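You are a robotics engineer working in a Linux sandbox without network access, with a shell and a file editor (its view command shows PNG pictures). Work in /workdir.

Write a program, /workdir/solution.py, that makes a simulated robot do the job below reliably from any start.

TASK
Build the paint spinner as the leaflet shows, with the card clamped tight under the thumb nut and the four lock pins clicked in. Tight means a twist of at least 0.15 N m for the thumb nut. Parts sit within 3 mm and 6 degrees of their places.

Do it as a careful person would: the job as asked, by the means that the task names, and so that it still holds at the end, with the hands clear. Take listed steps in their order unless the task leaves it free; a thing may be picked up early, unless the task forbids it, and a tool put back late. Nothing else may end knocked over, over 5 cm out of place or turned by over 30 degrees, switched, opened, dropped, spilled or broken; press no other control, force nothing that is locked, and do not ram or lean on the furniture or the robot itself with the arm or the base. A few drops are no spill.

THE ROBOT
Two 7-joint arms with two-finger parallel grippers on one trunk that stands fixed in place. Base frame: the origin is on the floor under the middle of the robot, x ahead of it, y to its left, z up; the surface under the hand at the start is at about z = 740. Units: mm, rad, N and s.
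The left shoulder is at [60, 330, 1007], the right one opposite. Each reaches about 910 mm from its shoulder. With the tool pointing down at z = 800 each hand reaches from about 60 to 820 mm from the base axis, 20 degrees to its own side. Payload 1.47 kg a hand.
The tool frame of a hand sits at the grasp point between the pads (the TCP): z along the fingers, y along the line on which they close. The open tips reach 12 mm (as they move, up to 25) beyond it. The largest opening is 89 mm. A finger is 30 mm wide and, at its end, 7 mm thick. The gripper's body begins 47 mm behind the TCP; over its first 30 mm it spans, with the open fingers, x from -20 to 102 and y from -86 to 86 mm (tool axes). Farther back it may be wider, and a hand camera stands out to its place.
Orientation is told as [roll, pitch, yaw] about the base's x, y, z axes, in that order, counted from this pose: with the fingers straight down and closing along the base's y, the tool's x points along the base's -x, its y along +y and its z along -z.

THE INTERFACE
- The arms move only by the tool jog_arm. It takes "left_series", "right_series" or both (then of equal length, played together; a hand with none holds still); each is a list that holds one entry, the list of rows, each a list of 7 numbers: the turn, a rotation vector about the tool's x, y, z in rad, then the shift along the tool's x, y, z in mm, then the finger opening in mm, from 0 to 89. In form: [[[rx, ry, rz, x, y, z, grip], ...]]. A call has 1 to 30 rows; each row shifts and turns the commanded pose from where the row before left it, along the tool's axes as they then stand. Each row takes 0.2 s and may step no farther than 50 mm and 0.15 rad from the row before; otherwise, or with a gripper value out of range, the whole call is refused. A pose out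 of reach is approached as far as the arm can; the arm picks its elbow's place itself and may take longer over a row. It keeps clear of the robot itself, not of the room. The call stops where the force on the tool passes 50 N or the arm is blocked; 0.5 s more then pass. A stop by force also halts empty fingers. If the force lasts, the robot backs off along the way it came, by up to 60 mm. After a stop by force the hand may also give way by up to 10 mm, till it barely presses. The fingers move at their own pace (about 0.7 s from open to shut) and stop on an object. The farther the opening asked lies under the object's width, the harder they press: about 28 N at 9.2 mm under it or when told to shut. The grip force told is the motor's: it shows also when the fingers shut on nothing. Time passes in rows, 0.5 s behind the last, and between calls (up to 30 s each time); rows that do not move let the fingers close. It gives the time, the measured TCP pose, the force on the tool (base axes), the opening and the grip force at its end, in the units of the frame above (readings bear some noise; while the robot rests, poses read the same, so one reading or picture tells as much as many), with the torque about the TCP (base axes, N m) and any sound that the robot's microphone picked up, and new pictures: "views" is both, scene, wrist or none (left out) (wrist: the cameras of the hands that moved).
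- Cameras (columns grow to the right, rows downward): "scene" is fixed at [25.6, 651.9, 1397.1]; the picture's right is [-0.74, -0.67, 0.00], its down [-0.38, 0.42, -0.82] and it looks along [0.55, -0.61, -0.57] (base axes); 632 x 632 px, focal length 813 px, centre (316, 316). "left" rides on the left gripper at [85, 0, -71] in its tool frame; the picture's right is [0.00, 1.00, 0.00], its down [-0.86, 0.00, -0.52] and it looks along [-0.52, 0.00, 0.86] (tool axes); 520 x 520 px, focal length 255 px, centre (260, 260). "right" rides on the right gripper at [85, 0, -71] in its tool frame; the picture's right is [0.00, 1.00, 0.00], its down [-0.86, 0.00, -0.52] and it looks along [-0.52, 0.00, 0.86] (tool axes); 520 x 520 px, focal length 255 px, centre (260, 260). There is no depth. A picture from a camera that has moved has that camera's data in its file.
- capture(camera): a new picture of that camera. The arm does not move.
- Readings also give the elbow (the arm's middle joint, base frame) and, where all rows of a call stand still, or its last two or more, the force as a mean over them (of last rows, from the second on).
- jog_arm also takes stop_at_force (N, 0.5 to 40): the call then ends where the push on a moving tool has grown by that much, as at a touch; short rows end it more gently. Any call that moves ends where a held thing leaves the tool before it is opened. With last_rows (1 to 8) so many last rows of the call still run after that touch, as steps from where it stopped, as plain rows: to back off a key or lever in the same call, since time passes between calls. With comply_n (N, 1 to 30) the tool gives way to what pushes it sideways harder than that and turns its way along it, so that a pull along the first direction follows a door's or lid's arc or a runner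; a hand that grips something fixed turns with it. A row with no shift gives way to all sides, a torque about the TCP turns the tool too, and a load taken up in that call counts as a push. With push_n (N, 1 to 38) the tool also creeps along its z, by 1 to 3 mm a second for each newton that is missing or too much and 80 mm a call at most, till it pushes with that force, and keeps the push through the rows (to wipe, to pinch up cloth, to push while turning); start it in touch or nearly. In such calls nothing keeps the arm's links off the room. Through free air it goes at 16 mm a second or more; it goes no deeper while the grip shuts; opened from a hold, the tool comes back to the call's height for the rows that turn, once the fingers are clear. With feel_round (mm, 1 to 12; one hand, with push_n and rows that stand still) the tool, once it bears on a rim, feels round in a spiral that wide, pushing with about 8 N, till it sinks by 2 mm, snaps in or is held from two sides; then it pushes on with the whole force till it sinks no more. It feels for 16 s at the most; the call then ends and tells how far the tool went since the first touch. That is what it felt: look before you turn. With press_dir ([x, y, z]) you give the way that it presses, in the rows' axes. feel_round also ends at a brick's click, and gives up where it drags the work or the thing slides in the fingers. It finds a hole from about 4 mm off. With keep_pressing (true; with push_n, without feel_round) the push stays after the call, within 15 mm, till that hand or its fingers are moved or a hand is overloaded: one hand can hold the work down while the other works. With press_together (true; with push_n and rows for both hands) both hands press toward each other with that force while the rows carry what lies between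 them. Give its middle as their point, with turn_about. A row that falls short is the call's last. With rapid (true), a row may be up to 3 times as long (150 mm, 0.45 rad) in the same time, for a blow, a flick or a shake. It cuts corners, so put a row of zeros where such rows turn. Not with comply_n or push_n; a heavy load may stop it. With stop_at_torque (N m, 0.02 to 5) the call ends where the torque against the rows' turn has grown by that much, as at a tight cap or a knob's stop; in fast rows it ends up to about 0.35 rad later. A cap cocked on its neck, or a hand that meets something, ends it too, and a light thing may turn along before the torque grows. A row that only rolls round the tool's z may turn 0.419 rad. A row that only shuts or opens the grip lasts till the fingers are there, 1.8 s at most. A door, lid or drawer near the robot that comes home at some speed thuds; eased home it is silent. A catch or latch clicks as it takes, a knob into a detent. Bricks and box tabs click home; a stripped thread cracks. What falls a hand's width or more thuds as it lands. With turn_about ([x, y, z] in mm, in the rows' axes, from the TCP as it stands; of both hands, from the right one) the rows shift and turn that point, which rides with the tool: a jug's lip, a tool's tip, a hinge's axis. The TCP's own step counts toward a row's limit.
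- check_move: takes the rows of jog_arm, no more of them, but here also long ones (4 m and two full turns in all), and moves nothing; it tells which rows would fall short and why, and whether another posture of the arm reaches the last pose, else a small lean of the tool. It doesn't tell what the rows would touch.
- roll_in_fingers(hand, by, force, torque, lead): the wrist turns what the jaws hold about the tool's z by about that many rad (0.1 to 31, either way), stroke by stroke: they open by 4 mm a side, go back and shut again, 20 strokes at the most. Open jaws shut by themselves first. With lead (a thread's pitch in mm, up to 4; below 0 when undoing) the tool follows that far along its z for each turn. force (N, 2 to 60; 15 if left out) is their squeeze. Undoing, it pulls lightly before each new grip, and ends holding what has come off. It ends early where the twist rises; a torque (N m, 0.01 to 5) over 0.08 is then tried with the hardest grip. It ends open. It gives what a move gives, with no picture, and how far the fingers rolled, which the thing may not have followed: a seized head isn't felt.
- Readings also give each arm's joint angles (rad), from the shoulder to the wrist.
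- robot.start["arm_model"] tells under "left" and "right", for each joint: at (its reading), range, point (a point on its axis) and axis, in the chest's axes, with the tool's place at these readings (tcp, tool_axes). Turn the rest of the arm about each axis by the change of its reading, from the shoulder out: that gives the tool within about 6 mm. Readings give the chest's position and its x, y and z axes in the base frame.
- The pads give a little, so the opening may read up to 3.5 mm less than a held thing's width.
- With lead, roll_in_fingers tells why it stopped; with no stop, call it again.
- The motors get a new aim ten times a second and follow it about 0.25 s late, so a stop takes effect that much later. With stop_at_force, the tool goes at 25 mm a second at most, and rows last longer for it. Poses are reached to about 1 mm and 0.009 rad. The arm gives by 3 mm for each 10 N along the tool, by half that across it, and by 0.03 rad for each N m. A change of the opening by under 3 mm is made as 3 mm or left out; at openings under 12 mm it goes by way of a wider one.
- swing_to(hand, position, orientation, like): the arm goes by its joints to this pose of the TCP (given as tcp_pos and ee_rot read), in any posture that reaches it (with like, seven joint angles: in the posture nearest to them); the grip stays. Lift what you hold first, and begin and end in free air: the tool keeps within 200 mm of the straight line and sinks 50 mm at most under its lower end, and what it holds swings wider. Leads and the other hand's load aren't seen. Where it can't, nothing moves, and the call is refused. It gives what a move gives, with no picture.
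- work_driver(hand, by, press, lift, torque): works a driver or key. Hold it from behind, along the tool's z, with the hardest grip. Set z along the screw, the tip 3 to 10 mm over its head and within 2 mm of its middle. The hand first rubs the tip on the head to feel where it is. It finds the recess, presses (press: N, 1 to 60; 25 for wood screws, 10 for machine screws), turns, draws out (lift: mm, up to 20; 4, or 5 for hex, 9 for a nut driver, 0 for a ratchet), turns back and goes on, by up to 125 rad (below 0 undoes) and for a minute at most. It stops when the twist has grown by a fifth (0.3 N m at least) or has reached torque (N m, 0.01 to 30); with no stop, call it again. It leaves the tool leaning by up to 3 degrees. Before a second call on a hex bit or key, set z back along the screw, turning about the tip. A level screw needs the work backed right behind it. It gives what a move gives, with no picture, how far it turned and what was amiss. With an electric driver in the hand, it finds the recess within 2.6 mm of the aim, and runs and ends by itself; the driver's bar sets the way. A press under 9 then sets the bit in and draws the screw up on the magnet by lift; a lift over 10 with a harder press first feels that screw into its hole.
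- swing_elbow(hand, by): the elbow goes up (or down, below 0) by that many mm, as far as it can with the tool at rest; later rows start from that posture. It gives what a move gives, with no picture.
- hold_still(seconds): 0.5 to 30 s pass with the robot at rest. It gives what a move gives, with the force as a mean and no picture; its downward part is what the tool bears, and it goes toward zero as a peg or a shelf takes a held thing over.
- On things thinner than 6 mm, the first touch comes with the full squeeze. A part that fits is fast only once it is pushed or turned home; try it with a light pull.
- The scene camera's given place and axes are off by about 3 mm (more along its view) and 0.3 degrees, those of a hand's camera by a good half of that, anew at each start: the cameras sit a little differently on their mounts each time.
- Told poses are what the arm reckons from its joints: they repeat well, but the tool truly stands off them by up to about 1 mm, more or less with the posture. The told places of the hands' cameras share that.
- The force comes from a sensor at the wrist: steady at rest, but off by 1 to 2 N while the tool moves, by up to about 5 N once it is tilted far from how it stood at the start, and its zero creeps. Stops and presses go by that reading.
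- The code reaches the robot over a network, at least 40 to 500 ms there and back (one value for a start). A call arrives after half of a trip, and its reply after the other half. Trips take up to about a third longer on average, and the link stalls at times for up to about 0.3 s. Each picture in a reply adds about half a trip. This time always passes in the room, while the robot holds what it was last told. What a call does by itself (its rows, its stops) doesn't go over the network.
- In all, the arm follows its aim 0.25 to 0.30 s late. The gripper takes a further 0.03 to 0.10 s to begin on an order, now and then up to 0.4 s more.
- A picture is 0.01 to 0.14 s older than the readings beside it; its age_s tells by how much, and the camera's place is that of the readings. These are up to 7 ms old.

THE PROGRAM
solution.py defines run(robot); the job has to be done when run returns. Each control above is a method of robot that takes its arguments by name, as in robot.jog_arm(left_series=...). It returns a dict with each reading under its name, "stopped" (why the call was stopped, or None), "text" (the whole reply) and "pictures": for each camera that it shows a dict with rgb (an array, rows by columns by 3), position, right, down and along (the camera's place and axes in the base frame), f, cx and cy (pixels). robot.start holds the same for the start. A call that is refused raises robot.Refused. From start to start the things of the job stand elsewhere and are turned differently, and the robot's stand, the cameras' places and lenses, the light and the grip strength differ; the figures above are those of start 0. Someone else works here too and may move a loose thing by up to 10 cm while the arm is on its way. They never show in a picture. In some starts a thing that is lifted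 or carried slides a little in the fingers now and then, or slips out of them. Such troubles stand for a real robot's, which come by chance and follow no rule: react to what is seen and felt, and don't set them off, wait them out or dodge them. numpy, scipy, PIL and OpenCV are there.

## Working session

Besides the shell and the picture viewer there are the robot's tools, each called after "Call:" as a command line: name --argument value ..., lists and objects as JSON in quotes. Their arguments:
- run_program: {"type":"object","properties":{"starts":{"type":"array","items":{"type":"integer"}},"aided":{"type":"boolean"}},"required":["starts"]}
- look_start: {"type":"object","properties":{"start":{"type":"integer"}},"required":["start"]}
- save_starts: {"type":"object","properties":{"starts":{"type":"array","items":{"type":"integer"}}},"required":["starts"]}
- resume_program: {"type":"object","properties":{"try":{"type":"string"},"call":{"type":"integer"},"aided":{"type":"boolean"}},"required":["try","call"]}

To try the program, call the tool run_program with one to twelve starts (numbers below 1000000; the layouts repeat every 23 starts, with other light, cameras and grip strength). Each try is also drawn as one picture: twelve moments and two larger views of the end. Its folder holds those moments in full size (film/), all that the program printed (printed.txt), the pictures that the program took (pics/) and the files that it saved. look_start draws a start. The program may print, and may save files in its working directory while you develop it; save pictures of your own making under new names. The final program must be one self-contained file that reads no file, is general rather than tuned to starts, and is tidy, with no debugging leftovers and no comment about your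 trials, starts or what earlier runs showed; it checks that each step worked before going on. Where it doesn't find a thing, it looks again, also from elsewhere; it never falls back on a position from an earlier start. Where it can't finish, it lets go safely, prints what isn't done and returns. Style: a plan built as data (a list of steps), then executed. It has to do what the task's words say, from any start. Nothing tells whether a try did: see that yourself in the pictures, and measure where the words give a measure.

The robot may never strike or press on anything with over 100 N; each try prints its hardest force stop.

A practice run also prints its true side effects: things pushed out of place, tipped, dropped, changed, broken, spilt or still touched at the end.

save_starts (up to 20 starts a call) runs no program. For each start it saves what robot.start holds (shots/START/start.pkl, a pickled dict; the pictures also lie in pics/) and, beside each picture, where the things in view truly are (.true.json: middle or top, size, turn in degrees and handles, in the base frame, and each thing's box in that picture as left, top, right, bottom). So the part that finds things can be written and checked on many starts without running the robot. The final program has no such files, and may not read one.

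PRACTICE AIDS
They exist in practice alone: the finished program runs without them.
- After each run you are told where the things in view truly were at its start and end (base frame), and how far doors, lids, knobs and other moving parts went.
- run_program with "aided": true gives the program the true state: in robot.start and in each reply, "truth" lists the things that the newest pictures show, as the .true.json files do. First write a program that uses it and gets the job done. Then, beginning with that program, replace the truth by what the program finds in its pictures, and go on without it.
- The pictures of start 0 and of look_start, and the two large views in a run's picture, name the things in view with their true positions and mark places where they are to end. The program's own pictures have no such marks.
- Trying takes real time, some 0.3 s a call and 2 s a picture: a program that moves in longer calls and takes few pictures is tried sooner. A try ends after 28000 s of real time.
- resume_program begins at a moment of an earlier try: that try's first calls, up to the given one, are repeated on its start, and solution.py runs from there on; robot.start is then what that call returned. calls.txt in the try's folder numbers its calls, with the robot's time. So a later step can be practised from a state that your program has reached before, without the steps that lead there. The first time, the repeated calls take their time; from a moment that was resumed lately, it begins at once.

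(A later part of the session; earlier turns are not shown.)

Call:
run_program --starts '[24,32,33,23,25,26,28,29,30,34,35,36]' --aided true

```text
start 24: the program ran to its end; ended at 208 s after 131 calls; force stops 0; side effects: none; picture: runs/043_start24/film.png
truly, at the start (base frame, mm): spinner base middle [663.0, -125.0, 768.0], turned -176.0 degrees; drip tub middle [706.0, 91.0, 755.0], turned 66.0 degrees; thrust bearing middle [562.0, -40.0, 745.0], turned -128.0 degrees; spinner platter middle [507.0, 226.0, 757.0], turned -31.0 degrees; spin card middle [511.0, -272.0, 759.0], turned -86.0 degrees; splash collar middle [726.0, -357.0, 759.0], turned -179.0 degrees; thumb nut middle [417.0, -256.0, 747.0], turned -31.0 degrees; lock pin middle [702.0, -28.0, 747.0], turned -72.0 degrees; lock pin middle [487.0, 9.0, 747.0], turned -47.0 degrees; lock pin middle [606.0, -473.0, 747.0], turned 133.0 degrees; lock pin middle [573.0, -414.0, 747.0], turned 152.0 degrees; card rest middle [511.0, -272.0, 749.0], turned -86.0 degrees; platter rest middle [505.0, 75.0, 749.0], turned -90.0 degrees; pin holder middle [505.0, -100.0, 748.0], turned -90.0 degrees
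truly, at the end (base frame, mm): spinner base middle [590.0, -49.0, 768.0], turned -180.0 degrees; drip tub middle [590.0, -50.0, 777.0], turned 1.0 degrees; thrust bearing middle [484.0, -408.0, 745.0], turned -123.0 degrees; spinner platter middle [507.0, 226.0, 757.0], turned -31.0 degrees; spin card middle [511.0, -272.0, 759.0], turned -86.0 degrees; splash collar middle [726.0, -357.0, 759.0], turned -179.0 degrees; thumb nut middle [417.0, -256.0, 747.0], turned -31.0 degrees; lock pin middle [691.0, -503.0, 747.0], turned -179.0 degrees; lock pin middle [487.0, 9.0, 747.0], turned -47.0 degrees; lock pin middle [606.0, -473.0, 747.0], turned 133.0 degrees; lock pin middle [573.0, -414.0, 747.0], turned 152.0 degrees; pin holder middle [505.0, -100.0, 748.0], turned -90.0 degrees; platter rest middle [505.0, 75.0, 749.0], turned -90.0 degrees; card rest middle [511.0, -272.0, 749.0], turned -86.0 degrees
[121] bearing on the spindle: the right hand was stopped: stopped in row 1 (right hand): the held thing le
[128] bearing on the spindle: the bearing does not lie flat
[128] bearing on the spindle: no hand can get at it
[128] bearing on the spindle: no hand can get at it
[128] bearing on the spindle: no hand can get at it
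[128] bearing on the spindle: no hand can get at it
[128] bearing on the spindle: no hand can get at it
[128] bearing on the spindle: no hand can get at it
[128] no hand can get at it
[131] Not done: bearing on the spindle; platter on the bearing; card on the stud; thumb nut on the stud; t
calls 131 time 207.4

start 32: the program ran to its end; ended at 995 s after 674 calls; force stops 0; side effects: none; picture: runs/043_start32/film.png
truly, at the start (base frame, mm): spinner base middle [630.0, -44.0, 768.0], turned -174.0 degrees; drip tub middle [657.0, 193.0, 755.0], turned -103.0 degrees; thrust bearing middle [492.0, 289.0, 745.0], turned -75.0 degrees; spinner platter middle [446.0, 102.0, 765.0], turned -90.0 degrees; spin card middle [438.0, -212.0, 759.0], turned -92.0 degrees; splash collar middle [548.0, -497.0, 759.0], turned -140.0 degrees; thumb nut middle [435.0, -327.0, 747.0], turned 133.0 degrees; lock pin middle [749.0, 31.0, 747.0], turned -62.0 degrees; lock pin middle [364.0, 207.0, 747.0], turned -67.0 degrees; lock pin middle [500.0, 177.0, 747.0], turned -171.0 degrees; lock pin middle [649.0, 74.0, 747.0], turned 63.0 degrees; card rest middle [438.0, -212.0, 749.0], turned -92.0 degrees; pin holder middle [455.0, -50.0, 748.0], turned -90.0 degrees
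truly, at the end (base frame, mm): spinner base middle [556.0, -9.0, 768.0], turned 180.0 degrees; drip tub middle [556.0, -9.0, 777.0], turned -90.0 degrees; spinner platter middle [556.0, -9.0, 801.0], turned -99.0 degrees; spin card middle [556.0, -9.0, 802.0], turned -134.0 degrees; splash collar middle [556.0, -8.0, 806.0], turned 180.0 degrees; thumb nut middle [556.0, -9.0, 810.0], turned 128.0 degrees; lock pin middle [498.0, -66.0, 797.0], turned -43.0 degrees; lock pin middle [613.0, -66.0, 797.0], turned 45.0 degrees; lock pin middle [613.0, 49.0, 797.0], turned -46.0 degrees; lock pin middle [499.0, 49.0, 797.0], turned 44.0 degrees; card rest middle [440.0, -214.0, 749.0], turned -89.0 degrees; platter rest middle [446.0, 102.0, 749.0], turned -90.0 degrees; pin holder middle [455.0, -50.0, 748.0], turned -90.0 degrees
[674] The paint spinner is built.
calls 674 time 994.6

start 33: the program ran to its end; ended at 1186 s after 632 calls; force stops 0; side effects: none; picture: runs/043_start33/film.png
truly, at the start (base frame, mm): spinner base middle [610.0, -17.0, 768.0], turned -100.0 degrees; drip tub middle [656.0, 330.0, 755.0], turned -30.0 degrees; thrust bearing middle [603.0, 127.0, 745.0], turned 86.0 degrees; spinner platter middle [481.0, 371.0, 757.0], turned -114.0 degrees; spin card middle [574.0, -212.0, 759.0], turned -97.0 degrees; splash collar middle [751.0, -235.0, 759.0], turned -136.0 degrees; thumb nut middle [430.0, -66.0, 747.0], turned -47.0 degrees; lock pin middle [674.0, 108.0, 747.0], turned 7.0 degrees; lock pin middle [710.0, 72.0, 747.0], turned 26.0 degrees; lock pin middle [719.0, -95.0, 747.0], turned -141.0 degrees; lock pin middle [448.0, 26.0, 747.0], turned 124.0 degrees; platter rest middle [505.0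, 175.0, 749.0], turned -90.0 degrees; card rest middle [574.0, -212.0, 749.0], turned -97.0 degrees; pin holder middle [505.0, 0.0, 748.0], turned -90.0 degrees
truly, at the end (base frame, mm): spinner base middle [591.0, 0.0, 768.0], turned -90.0 degrees; drip tub middle [591.0, 0.0, 777.0], turned 1.0 degrees; spinner platter middle [591.0, 0.0, 801.0], turned -161.0 degrees; spin card middle [591.0, 0.0, 802.0], turned -110.0 degrees; splash collar middle [591.0, 0.0, 806.0], turned -89.0 degrees; thumb nut middle [591.0, 0.0, 810.0], turned -80.0 degrees; lock pin middle [535.0, -59.0, 797.0], turned -43.0 degrees; lock pin middle [649.0, -56.0, 797.0], turned 27.0 degrees; lock pin middle [532.0, 56.0, 797.0], turned 28.0 degrees; lock pin middle [647.0, 58.0, 797.0], turned -45.0 degrees; platter rest middle [505.0, 175.0, 749.0], turned -90.0 degrees; card rest middle [574.0, -215.0, 749.0], turned -95.0 degrees; pin holder middle [505.0, 0.0, 748.0], turned -90.0 degrees
[53] stand the base there: the base is not where it was
[632] The paint spinner is built.
calls 632 time 1185.6

start 23: the program ran to its end; ended at 1034 s after 675 calls; force stops 0; side effects: none; picture: runs/043_start23/film.png
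truly, at the start (base frame, mm): spinner base middle [703.0, -13.0, 768.0], turned -8.0 degrees; drip tub middle [736.0, 238.0, 755.0], turned -9.0 degrees; thrust bearing middle [594.0, -88.0, 745.0], turned -36.0 degrees; spinner platter middle [525.0, 309.0, 757.0], turned 142.0 degrees; spin card middle [536.0, -204.0, 759.0], turned -71.0 degrees; splash collar middle [743.0, -207.0, 759.0], turned -75.0 degrees; thumb nut middle [425.0, -183.0, 747.0], turned -18.0 degrees; lock pin middle [597.0, -41.0, 747.0], turned 59.0 degrees; lock pin middle [804.0, 14.0, 747.0], turned -4.0 degrees; lock pin middle [611.0, -310.0, 747.0], turned 108.0 degrees; lock pin middle [499.0, 202.0, 747.0], turned -105.0 degrees; platter rest middle [505.0, 125.0, 749.0], turned -90.0 degrees; pin holder middle [505.0, -50.0, 748.0], turned -90.0 degrees; card rest middle [536.0, -204.0, 749.0], turned -71.0 degrees
truly, at the end (base frame, mm): spinner base middle [595.0, 80.0, 768.0], turned 1.0 degrees; drip tub middle [595.0, 80.0, 777.0], turned -88.0 degrees; spinner platter middle [595.0, 80.0, 801.0], turned 96.0 degrees; spin card middle [595.0, 79.0, 802.0], turned -84.0 degrees; splash collar middle [595.0, 80.0, 806.0], turned 2.0 degrees; thumb nut middle [595.0, 80.0, 810.0], turned -33.0 degrees; lock pin middle [535.0, 135.0, 797.0], turned 11.0 degrees; lock pin middle [540.0, 20.0, 797.0], turned -11.0 degrees; lock pin middle [650.0, 139.0, 797.0], turned -43.0 degrees; lock pin middle [654.0, 25.0, 797.0], turned 46.0 degrees; platter rest middle [505.0, 125.0, 749.0], turned -90.0 degrees; card rest middle [535.0, -207.0, 749.0], turned -72.0 degrees; pin holder middle [505.0, -50.0, 748.0], turned -90.0 degrees
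[169] thumb nut on the stud: the nut is not where it was
[675] The paint spinner is built.
calls 675 time 1034.1

start 25: the program ran to its end; ended at 1199 s after 665 calls; force stops 0; side effects: none; picture: runs/043_start25/film.png
truly, at the start (base frame, mm): spinner base middle [683.0, -37.0, 768.0], turned 179.0 degrees; drip tub middle [650.0, 194.0, 755.0], turned 92.0 degrees; thrust bearing middle [451.0, -145.0, 745.0], turned 70.0 degrees; spinner platter middle [457.0, 126.0, 758.0], turned -112.0 degrees; spin card middle [494.0, -241.0, 759.0], turned -87.0 degrees; splash collar middle [576.0, -412.0, 759.0], turned -48.0 degrees; thumb nut middle [664.0, -144.0, 747.0], turned 18.0 degrees; lock pin middle [457.0, 295.0, 747.0], turned 97.0 degrees; lock pin middle [591.0, -152.0, 747.0], turned -16.0 degrees; lock pin middle [419.0, -99.0, 747.0], turned 8.0 degrees; lock pin middle [615.0, -213.0, 747.0], turned 2.0 degrees; card rest middle [494.0, -241.0, 749.0], turned -87.0 degrees; pin holder middle [505.0, -50.0, 748.0], turned -90.0 degrees; platter rest middle [505.0, 125.0, 749.0], turned -90.0 degrees
truly, at the end (base frame, mm): spinner base middle [590.0, 1.0, 768.0], turned -180.0 degrees; drip tub middle [589.0, 1.0, 777.0], turned 91.0 degrees; spinner platter middle [590.0, 1.0, 801.0], turned -134.0 degrees; spin card middle [590.0, 1.0, 802.0], turned -79.0 degrees; splash collar middle [589.0, 1.0, 806.0], turned 1.0 degrees; thumb nut middle [590.0, 1.0, 810.0], turned -10.0 degrees; lock pin middle [647.0, -56.0, 797.0], turned 44.0 degrees; lock pin middle [531.0, 57.0, 797.0], turned 29.0 degrees; lock pin middle [533.0, -57.0, 797.0], turned -41.0 degrees; lock pin middle [646.0, 59.0, 797.0],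 turned -42.0 degrees; platter rest middle [505.0, 125.0, 749.0], turned -90.0 degrees; card rest middle [493.0, -241.0, 749.0], turned -88.0 degrees; pin holder middle [505.0, -50.0, 748.0], turned -90.0 degrees
[53] drip tub on the boss: the tub is not where it was
[665] The paint spinner is built.
calls 665 time 1199.2

start 26: the program ran to its end; ended at 1358 s after 839 calls; force stops 0; side effects: none; picture: runs/043_start26/film.png
truly, at the start (base frame, mm): spinner base middle [607.0, 115.0, 768.0], turned -11.0 degrees; drip tub middle [703.0, 304.0, 755.0], turned 2.0 degrees; thrust bearing middle [575.0, 447.0, 745.0], turned 50.0 degrees; spinner platter middle [499.0, 383.0, 757.0], turned 90.0 degrees; spin card middle [475.0, -138.0, 759.0], turned -118.0 degrees; splash collar middle [658.0, -142.0, 759.0], turned -32.0 degrees; thumb nut middle [526.0, -66.0, 747.0], turned -161.0 degrees; lock pin middle [383.0, 213.0, 747.0], turned 134.0 degrees; lock pin middle [368.0, -270.0, 747.0], turned 7.0 degrees; lock pin middle [708.0, 107.0, 747.0], turned -7.0 degrees; lock pin middle [393.0, 87.0, 747.0], turned -147.0 degrees; card rest middle [475.0, -138.0, 749.0], turned -118.0 degrees; pin holder middle [455.0, 50.0, 748.0], turned -90.0 degrees; platter rest middle [455.0, 225.0, 749.0], turned -90.0 degrees
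truly, at the end (base frame, mm): spinner base middle [572.0, 60.0, 768.0], turned -1.0 degrees; drip tub middle [573.0, 60.0, 777.0], turned -1.0 degrees; spinner platter middle [572.0, 60.0, 801.0], turned 47.0 degrees; spin card middle [573.0, 60.0, 802.0], turned -139.0 degrees; splash collar middle [573.0, 60.0, 806.0], turned -1.0 degrees; thumb nut middle [572.0, 60.0, 810.0], turned 123.0 degrees; lock pin middle [517.0, 119.0, 797.0], turned 38.0 degrees; lock pin middle [628.0, 1.0, 797.0], turned 17.0 degrees; lock pin middle [514.0, 4.0, 797.0], turned -28.0 degrees; lock pin middle [631.0, 116.0, 797.0], turned -74.0 degrees; card rest middle [475.0, -140.0, 749.0], turned -116.0 degrees; platter rest middle [455.0, 225.0, 749.0], turned -90.0 degrees; pin holder middle [455.0, 50.0, 748.0], turned -90.0 degrees
[33] stand the base there: the base is not where it was
[50] stand the base there: the base slipped out of the fingers
[451] far left lug: the pin does not go in
[532] far left lug: the pin does not go in
[839] The paint spinner is built.
calls 839 time 1358.1

start 28: the program ran to its end; ended at 360 s after 245 calls; force stops 0; side effects: none; picture: runs/043_start28/film.png
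truly, at the start (base frame, mm): spinner base middle [596.0, -44.0, 768.0], turned 3.0 degrees; drip tub middle [621.0, 243.0, 755.0], turned 11.0 degrees; thrust bearing middle [383.0, 8.0, 745.0], turned -171.0 degrees; spinner platter middle [443.0, 322.0, 757.0], turned -15.0 degrees; spin card middle [421.0, -261.0, 759.0], turned -79.0 degrees; splash collar middle [624.0, -287.0, 759.0], turned 127.0 degrees; thumb nut middle [393.0, -119.0, 747.0], turned -172.0 degrees; lock pin middle [653.0, 135.0, 747.0], turned 107.0 degrees; lock pin middle [611.0, 138.0, 747.0], turned -177.0 degrees; lock pin middle [379.0, -45.0, 747.0], turned 61.0 degrees; lock pin middle [515.0, -416.0, 747.0], turned -65.0 degrees; platter rest middle [455.0, 125.0, 749.0], turned -90.0 degrees; pin holder middle [455.0, -50.0, 748.0], turned -90.0 degrees; card rest middle [421.0, -261.0, 749.0], turned -79.0 degrees
truly, at the end (base frame, mm): spinner base middle [540.0, 0.0, 768.0], turned 0.0 degrees; drip tub middle [540.0, 0.0, 777.0], turned 1.0 degrees; spinner platter middle [540.0, 0.0, 801.0], turned -44.0 degrees; spin card middle [540.0, 115.0, 741.0], turned -74.0 degrees; splash collar middle [624.0, -287.0, 759.0], turned 127.0 degrees; thumb nut middle [393.0, -119.0, 747.0], turned -172.0 degrees; lock pin middle [653.0, 135.0, 747.0], turned 107.0 degrees; lock pin middle [611.0, 138.0, 747.0], turned -177.0 degrees; lock pin middle [379.0, -45.0, 747.0], turned 61.0 degrees; lock pin middle [515.0, -416.0, 747.0], turned -65.0 degrees; platter rest middle [455.0, 125.0, 749.0], turned -90.0 degrees; card rest middle [422.0, -260.0, 749.0], turned -81.0 degrees; pin holder middle [455.0, -50.0, 748.0], turned -90.0 degrees
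[155] card on the stud: the card is not to be seen on the spinner
[170] card on the stud: the card is not where it was
[182] card on the stud: the card is not where it was
[194] card on the stud: the card is not where it was
[206] card on the stud: the card is not where it was
[218] card on the stud: the card is not where it was
[230] card on the stud: the card is not where it was
[242] card on the stud: the card is not where it was
[245] Not done: card on the stud; thumb nut on the stud; tighten the thumb nut; splash collar on the tub; 
calls 245 time 359.9

start 29: the program ran to its end; ended at 958 s after 646 calls; force stops 0; side effects: none; picture: runs/043_start29/film.png
truly, at the start (base frame, mm): spinner base middle [657.0, -23.0, 768.0], turned -92.0 degrees; drip tub middle [743.0, 274.0, 755.0], turned 164.0 degrees; thrust bearing middle [506.0, 347.0, 745.0], turned -148.0 degrees; spinner platter middle [542.0, 221.0, 757.0], turned 22.0 degrees; spin card middle [509.0, -241.0, 759.0], turned -78.0 degrees; splash collar middle [681.0, -304.0, 759.0], turned -61.0 degrees; thumb nut middle [462.0, -353.0, 747.0], turned -145.0 degrees; lock pin middle [548.0, -25.0, 747.0], turned 16.0 degrees; lock pin middle [610.0, 87.0, 747.0], turned 17.0 degrees; lock pin middle [439.0, -54.0, 747.0], turned 138.0 degrees; lock pin middle [414.0, -267.0, 747.0], turned 103.0 degrees; platter rest middle [505.0, 125.0, 749.0], turned -90.0 degrees; card rest middle [509.0, -241.0, 749.0], turned -78.0 degrees; pin holder middle [505.0, -50.0, 748.0], turned -90.0 degrees
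truly, at the end (base frame, mm): spinner base middle [590.0, -29.0, 768.0], turned -90.0 degrees; drip tub middle [590.0, -29.0, 777.0], turned 90.0 degrees; spinner platter middle [590.0, -29.0, 801.0], turned -2.0 degrees; spin card middle [590.0, -28.0, 802.0], turned -116.0 degrees; splash collar middle [590.0, -29.0, 806.0], turned -90.0 degrees; thumb nut middle [590.0, -29.0, 810.0], turned -144.0 degrees; lock pin middle [533.0, 29.0, 797.0], turned 43.0 degrees; lock pin middle [532.0, -86.0, 797.0], turned -12.0 degrees; lock pin middle [647.0, -86.0, 797.0], turned 45.0 degrees; lock pin middle [647.0, 28.0, 797.0], turned -44.0 degrees; platter rest middle [505.0, 125.0, 749.0], turned -90.0 degrees; card rest middle [510.0, -244.0, 749.0], turned -76.0 degrees; pin holder middle [505.0, -50.0, 748.0], turned -90.0 degrees
[646] The paint spinner is built.
calls 646 time 957.5

start 30: the program ran to its end; ended at 335 s after 195 calls; force stops 0; side effects: none; picture: runs/043_start30/film.png
truly, at the start (base frame, mm): spinner base middle [602.0, 65.0, 768.0], turned -91.0 degrees; drip tub middle [653.0, 231.0, 755.0], turned -14.0 degrees; thrust bearing middle [705.0, 466.0, 745.0], turned -11.0 degrees; spinner platter middle [487.0, 481.0, 757.0], turned -53.0 degrees; spin card middle [457.0, -68.0, 759.0], turned -88.0 degrees; splash collar middle [612.0, -118.0, 759.0], turned -84.0 degrees; thumb nut middle [376.0, -63.0, 747.0], turned 11.0 degrees; lock pin middle [520.0, 173.0, 747.0], turned 25.0 degrees; lock pin middle [425.0, -268.0, 747.0], turned -21.0 degrees; lock pin middle [484.0, -220.0, 747.0], turned -46.0 degrees; lock pin middle [720.0, -18.0, 747.0], turned -54.0 degrees; card rest middle [457.0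, -68.0, 749.0], turned -88.0 degrees; pin holder middle [455.0, 100.0, 748.0], turned -90.0 degrees; platter rest middle [455.0, 275.0, 749.0], turned -90.0 degrees
truly, at the end (base frame, mm): spinner base middle [557.0, 48.0, 768.0], turned -88.0 degrees; drip tub middle [561.0, 59.0, 786.0], turned 22.0 degrees; spinner platter middle [557.0, 48.0, 801.0], turned -103.0 degrees; spin card middle [598.0, -328.0, 791.0], turned -45.0 degrees; splash collar middle [612.0, -118.0, 759.0], turned -84.0 degrees; thumb nut middle [376.0, -63.0, 747.0], turned 11.0 degrees; lock pin middle [520.0, 173.0, 747.0], turned 25.0 degrees; lock pin middle [425.0, -268.0, 747.0], turned -21.0 degrees; lock pin middle [484.0, -220.0, 747.0], turned -46.0 degrees; lock pin middle [720.0, -18.0, 747.0], turned -54.0 degrees; pin holder middle [455.0, 100.0, 748.0], turned -90.0 degrees; card rest middle [456.0, -70.0, 749.0], turned -90.0 degrees; platter rest middle [455.0, 275.0, 749.0], turned -90.0 degrees
[147] card on the stud: the spinner is not to be seen
[152] card on the stud: the spinner is not to be seen
[157] card on the stud: the spinner is not to be seen
[162] card on the stud: the spinner is not to be seen
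[167] card on the stud: the spinner is not to be seen
[172] card on the stud: the spinner is not to be seen
[177] card on the stud: the spinner is not to be seen
[182] card on the stud: the spinner is not to be seen
[195] Not done: card on the stud; thumb nut on the stud; tighten the thumb nut; splash collar on the tub; 
calls 195 time 335.2

start 34: the program ran to its end; ended at 502 s after 318 calls; force stops 2, the hardest at 55 N; side effects: none; picture: runs/043_start34/film.png
truly, at the start (base frame, mm): spinner base middle [638.0, 26.0, 768.0], turned -25.0 degrees; drip tub middle [668.0, 390.0, 755.0], turned -141.0 degrees; thrust bearing middle [532.0, 354.0, 745.0], turned 59.0 degrees; spinner platter middle [448.0, 204.0, 757.0], turned 3.0 degrees; spin card middle [564.0, -192.0, 759.0], turned -99.0 degrees; splash collar middle [742.0, -267.0, 759.0], turned 155.0 degrees; thumb nut middle [447.0, -175.0, 747.0], turned -104.0 degrees; lock pin middle [725.0, 149.0, 747.0], turned -102.0 degrees; lock pin middle [694.0, -137.0, 747.0], turned -44.0 degrees; lock pin middle [569.0, 153.0, 747.0], turned 8.0 degrees; lock pin middle [433.0, 5.0, 747.0], turned -82.0 degrees; platter rest middle [505.0, 225.0, 749.0], turned -90.0 degrees; card rest middle [564.0, -192.0, 749.0], turned -99.0 degrees; pin holder middle [505.0, 50.0, 748.0], turned -90.0 degrees
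truly, at the end (base frame, mm): spinner base middle [589.0, 0.0, 768.0], turned 0.0 degrees; drip tub middle [589.0, 1.0, 777.0], turned -180.0 degrees; thrust bearing middle [589.0, 0.0, 779.0], turned 27.0 degrees; spinner platter middle [512.0, -308.0, 757.0], turned -30.0 degrees; spin card middle [513.0, -307.0, 758.0], turned -119.0 degrees; splash collar middle [742.0, -267.0, 759.0], turned 155.0 degrees; thumb nut middle [523.0, -328.0, 766.0], turned -137.0 degrees; lock pin middle [725.0, 149.0, 747.0], turned -102.0 degrees; lock pin middle [694.0, -137.0, 747.0], turned -44.0 degrees; lock pin middle [569.0, 153.0, 747.0], turned 8.0 degrees; lock pin middle [433.0, 5.0, 747.0], turned -82.0 degrees; platter rest middle [505.0, 225.0, 749.0], turned -90.0 degrees; pin holder middle [505.0, 50.0, 748.0], turned -90.0 degrees; card rest middle [564.0, -195.0, 749.0], turned -98.0 degrees
[186] thumb nut on the stud: the nut does not sit right
[296] thumb nut on the stud: the nut does not go in
[302] thumb nut on the stud: the right hand can't reach its pose
[308] thumb nut on the stud: the right hand can't reach its pose
[308] thumb nut on the stud: there is no room for the nut
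[308] thumb nut on the stud: there is no room for the nut
[308] thumb nut on the stud: there is no room for the nut
[308] thumb nut on the stud: there is no room for the nut
[308] there is no room for the nut
[318] Not done: thumb nut on the stud; tighten the thumb nut; splash collar on the tub; far left lug; far 
calls 318 time 502.0

start 35: the program ran to its end; ended at 1094 s after 721 calls; force stops 0; side effects: none; picture: runs/043_start35/film.png
truly, at the start (base frame, mm): spinner base middle [559.0, -119.0, 768.0], turned 175.0 degrees; drip tub middle [663.0, 151.0, 755.0], turned -19.0 degrees; thrust bearing middle [543.0, 123.0, 745.0], turned 160.0 degrees; spinner platter middle [395.0, 230.0, 757.0], turned 42.0 degrees; spin card middle [401.0, -283.0, 759.0], turned -79.0 degrees; splash collar middle [617.0, -288.0, 759.0], turned -94.0 degrees; thumb nut middle [509.0, -391.0, 747.0], turned -72.0 degrees; lock pin middle [399.0, -113.0, 747.0], turned -33.0 degrees; lock pin middle [513.0, 214.0, 747.0], turned 170.0 degrees; lock pin middle [518.0, 77.0, 747.0], turned 74.0 degrees; lock pin middle [690.0, -85.0, 747.0], turned -131.0 degrees; platter rest middle [455.0, 75.0, 749.0], turned -90.0 degrees; card rest middle [401.0, -283.0, 749.0], turned -79.0 degrees; pin holder middle [455.0, -100.0, 748.0], turned -90.0 degrees; spinner leaflet middle [871.0, -87.0, 873.0], turned -89.0 degrees
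truly, at the end (base frame, mm): spinner base middle [581.0, -19.0, 768.0], turned -180.0 degrees; drip tub middle [581.0, -19.0, 777.0], turned 0.0 degrees; spinner platter middle [581.0, -19.0, 801.0], turned 7.0 degrees; spin card middle [582.0, -18.0, 802.0], turned -86.0 degrees; splash collar middle [581.0, -19.0, 806.0], turned -90.0 degrees; thumb nut middle [581.0, -19.0, 810.0], turned -69.0 degrees; lock pin middle [523.0, 38.0, 797.0], turned 13.0 degrees; lock pin middle [638.0, 39.0, 797.0], turned -44.0 degrees; lock pin middle [639.0, -76.0, 797.0], turned 49.0 degrees; lock pin middle [524.0, -76.0, 797.0], turned -45.0 degrees; pin holder middle [455.0, -100.0, 748.0], turned -90.0 degrees; platter rest middle [455.0, 75.0, 749.0], turned -90.0 degrees; card rest middle [402.0, -282.0, 749.0], turned -80.0 degrees
[721] The paint spinner is built.
calls 721 time 1093.4

start 36: the program ran to its end; ended at 1173 s after 641 calls; force stops 0; side effects: none; picture: runs/043_start36/film.png
truly, at the start (base frame, mm): spinner base middle [682.0, 9.0, 768.0], turned -127.0 degrees; drip tub middle [735.0, 220.0, 755.0], turned 108.0 degrees; thrust bearing middle [475.0, 144.0, 745.0], turned -3.0 degrees; spinner platter middle [561.0, 380.0, 757.0], turned 61.0 degrees; spin card middle [555.0, -175.0, 759.0], turned -90.0 degrees; splash collar middle [717.0, -211.0, 759.0], turned 159.0 degrees; thumb nut middle [494.0, -310.0, 747.0], turned 110.0 degrees; lock pin middle [465.0, -137.0, 747.0], turned -52.0 degrees; lock pin middle [468.0, -11.0, 747.0], turned -41.0 degrees; lock pin middle [563.0, -303.0, 747.0], turned -158.0 degrees; lock pin middle [489.0, 32.0, 747.0], turned -42.0 degrees; platter rest middle [555.0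, 175.0, 749.0], turned -90.0 degrees; card rest middle [555.0, -175.0, 749.0], turned -90.0 degrees; pin holder middle [555.0, 0.0, 748.0], turned -90.0 degrees
truly, at the end (base frame, mm): spinner base middle [640.0, 0.0, 768.0], turned -90.0 degrees; drip tub middle [640.0, 0.0, 777.0], turned 90.0 degrees; spinner platter middle [640.0, 0.0, 801.0], turned 20.0 degrees; spin card middle [641.0, 1.0, 802.0], turned -145.0 degrees; splash collar middle [640.0, -1.0, 806.0], turned -180.0 degrees; thumb nut middle [640.0, 0.0, 810.0], turned 93.0 degrees; lock pin middle [582.0, 57.0, 797.0], turned 28.0 degrees; lock pin middle [697.0, -57.0, 797.0], turned 45.0 degrees; lock pin middle [697.0, 57.0, 797.0], turned -50.0 degrees; lock pin middle [583.0, -57.0, 797.0], turned -26.0 degrees; card rest middle [557.0, -178.0, 749.0], turned -88.0 degrees; platter rest middle [555.0, 175.0, 749.0], turned -90.0 degrees; pin holder middle [555.0, 0.0, 748.0], turned -90.0 degrees
[641] The paint spinner is built.
calls 641 time 1172.6
```

```bash
cd /workdir; cat dev/tt.sh; sed -n 1,60p dev/ov.py; grep -n "== STEP\|!!" runs/043_start{24,28,30,34}/trace.txt | cut -c1-150 | awk -F: '{print $1":"$2":"$3$4}' | grep -v "STEP [012] " | head -70
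```

```text
#!/bin/bash
# tt.sh RUN from-pattern to-pattern [width]
awk "/$2/,/$3/" /workdir/runs/$1/trace.txt | sed 's/T\[[^]]*\]//;s/_run_module_as_main>//;s/  */ /g' | cut -c1-${4:-150}
#!/usr/bin/env python3
"""ov.py RUN cols size look[:fit|:full] ...  -> tmp/a.png"""
import sys,zlib,glob; sys.path.insert(0,'/workdir/dev')
from ds import *
from mont import mont
from PIL import Image
ns=src('p1_motion','p3_shapes','p4_vision'); globals().update(ns)
def load(run): return pickle.load(open(f'/workdir/runs/{run}/log.pkl','rb'))['log']
def picfile(run,e):
    fs=sorted(glob.glob(f'/workdir/runs/{run}/pics/*_{e["side"]}.png'),key=lambda f:int(f.split('/')[-1].split('_')[0]))
    L=[l for l in load(run) if l['side']==e['side']]
    k=[l['call'] for l in L].index(e['call'])
    return fs[len(fs)-len(L)+k]
def getview(run,e,hid=None):
    rgb=np.array(Image.open(picfile(run,e)).convert('RGB'))
    v=View(dict(rgb=rgb,f=e['f'],cx=e['centre'][0]+.5,cy=e['centre'][1]+.5),e['eye'],e['axes'])
    if hid is not None: v.hidden=np.unpackbits(np.frombuffer(zlib.decompress(hid),np.uint8))[:520*520].reshape(520,520)>0
    else: v.hidden[435:]=True; v=v.behind([gripper_at(*e['hand'],True)],3)
    return v
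def un(d): t=Thing(d[0],d[1],d[2]); t.quality=d[3]; return t
if __name__=='__main__':
    run=sys.argv[1]; cols,size=int(sys.argv[2]),int(sys.argv[3]); ims=[];lab=[]
    for a in sys.argv[4:]:
        if '/' in a: run,a=a.split('/')
        L=load(run); k,_,f=a.partition(':'); e=L[int(k)]
        if f=='full' or not e['fits']:
            ims.append(cv2.resize(getview(run,e).rgb.astype(np.uint8),(size,size),interpolation=cv2.INTER_AREA)); lab.append(a); continue
        for t,g,hid,by in ([e['fits'][int(f)]] if f else e['fits']):
            ims.append(overlay(ns,getview(run,e,hid),[un(t)],size,pad=25)); lab.append(f'{k} {by} {t[0]} {t[3]:.2f}')
    mont(ims,'/workdir/tmp/a.png',cols,labels=lab)
runs/043_start24/trace.txt:114:== STEP 3 put the drip tub on the boss (call 87)
runs/043_start24/trace.txt:150:== STEP 4 put the bearing on the spindle (call 111)
runs/043_start24/trace.txt:163:!! put the bearing on the spindle the right hand was stopped
runs/043_start24/trace.txt:169:!! put the bearing on the spindle the bearing does not lie flat
runs/043_start24/trace.txt:170:!! put the bearing on the spindle no hand can get at it
runs/043_start24/trace.txt:171:!! put the bearing on the spindle no hand can get at it
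runs/043_start24/trace.txt:172:!! put the bearing on the spindle no hand can get at it
runs/043_start24/trace.txt:173:!! put the bearing on the spindle no hand can get at it
runs/043_start24/trace.txt:174:!! put the bearing on the spindle no hand can get at it
runs/043_start24/trace.txt:175:!! put the bearing on the spindle no hand can get at it
runs/043_start24/trace.txt:177:!! no hand can get at it
runs/043_start24/trace.txt:181:!! Not done put the bearing on the spindle; put the platter on the bearing; put the card on the stud; put the thumb nu
runs/043_start28/trace.txt:66:== STEP 3 put the drip tub on the boss (call 47)
runs/043_start28/trace.txt:104:== STEP 4 put the bearing on the spindle (call 73)
runs/043_start28/trace.txt:140:== STEP 5 put the platter on the bearing (call 95)
runs/043_start28/trace.txt:177:== STEP 6 put the card on the stud (call 117)
runs/043_start28/trace.txt:218:!! put the card on the stud the card is not to be seen on the spinner
runs/043_start28/trace.txt:232:!! put the card on the stud the card is not where it was
runs/043_start28/trace.txt:243:!! put the card on the stud the card is not where it was
runs/043_start28/trace.txt:254:!! put the card on the stud the card is not where it was
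runs/043_start28/trace.txt:265:!! put the card on the stud the card is not where it was
runs/043_start28/trace.txt:276:!! put the card on the stud the card is not where it was
runs/043_start28/trace.txt:287:!! put the card on the stud the card is not where it was
runs/043_start28/trace.txt:298:!! put the card on the stud the card is not where it was
runs/043_start28/trace.txt:303:!! Not done put the card on the stud; put the thumb nut on the stud; tighten the thumb nut; put the splash collar on t
runs/043_start30/trace.txt:65:== STEP 3 put the drip tub on the boss (call 46)
runs/043_start30/trace.txt:100:== STEP 4 put the bearing on the spindle (call 69)
runs/043_start30/trace.txt:141:== STEP 5 put the platter on the bearing (call 96)
runs/043_start30/trace.txt:185:== STEP 6 put the card on the stud (call 125)
runs/043_start30/trace.txt:209:!! put the card on the stud the spinner is not to be seen
runs/043_start30/trace.txt:215:!! put the card on the stud the spinner is not to be seen
runs/043_start30/trace.txt:221:!! put the card on the stud the spinner is not to be seen
runs/043_start30/trace.txt:227:!! put the card on the stud the spinner is not to be seen
runs/043_start30/trace.txt:233:!! put the card on the stud the spinner is not to be seen
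runs/043_start30/trace.txt:239:!! put the card on the stud the spinner is not to be seen
runs/043_start30/trace.txt:245:!! put the card on the stud the spinner is not to be seen
runs/043_start30/trace.txt:251:!! put the card on the stud the spinner is not to be seen
runs/043_start30/trace.txt:265:!! Not done put the card on the stud; put the thumb nut on the stud; tighten the thumb nut; put the splash collar on t
runs/043_start34/trace.txt:68:== STEP 3 put the drip tub on the boss (call 48)
runs/043_start34/trace.txt:106:== STEP 4 put the bearing on the spindle (call 74)
runs/043_start34/trace.txt:143:== STEP 5 put the platter on the bearing (call 97)
runs/043_start34/trace.txt:180:== STEP 6 put the card on the stud (call 119)
runs/043_start34/trace.txt:223:== STEP 7 put the thumb nut on the stud (call 157)
runs/043_start34/trace.txt:262:!! put the thumb nut on the stud the nut does not sit right
runs/043_start34/trace.txt:421:!! put the thumb nut on the stud the nut does not go in
runs/043_start34/trace.txt:431:!! put the thumb nut on the stud the right hand can't reach its pose
runs/043_start34/trace.txt:442:!! put the thumb nut on the stud the right hand can't reach its pose
runs/043_start34/trace.txt:443:!! put the thumb nut on the stud there is no room for the nut
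runs/043_start34/trace.txt:444:!! put the thumb nut on the stud there is no room for the nut
runs/043_start34/trace.txt:445:!! put the thumb nut on the stud there is no room for the nut
runs/043_start34/trace.txt:446:!! put the thumb nut on the stud there is no room for the nut
runs/043_start34/trace.txt:448:!! there is no room for the nut
runs/043_start34/trace.txt:458:!! Not done put the thumb nut on the stud; tighten the thumb nut; put the splash collar on the tub; click a pin into t
```

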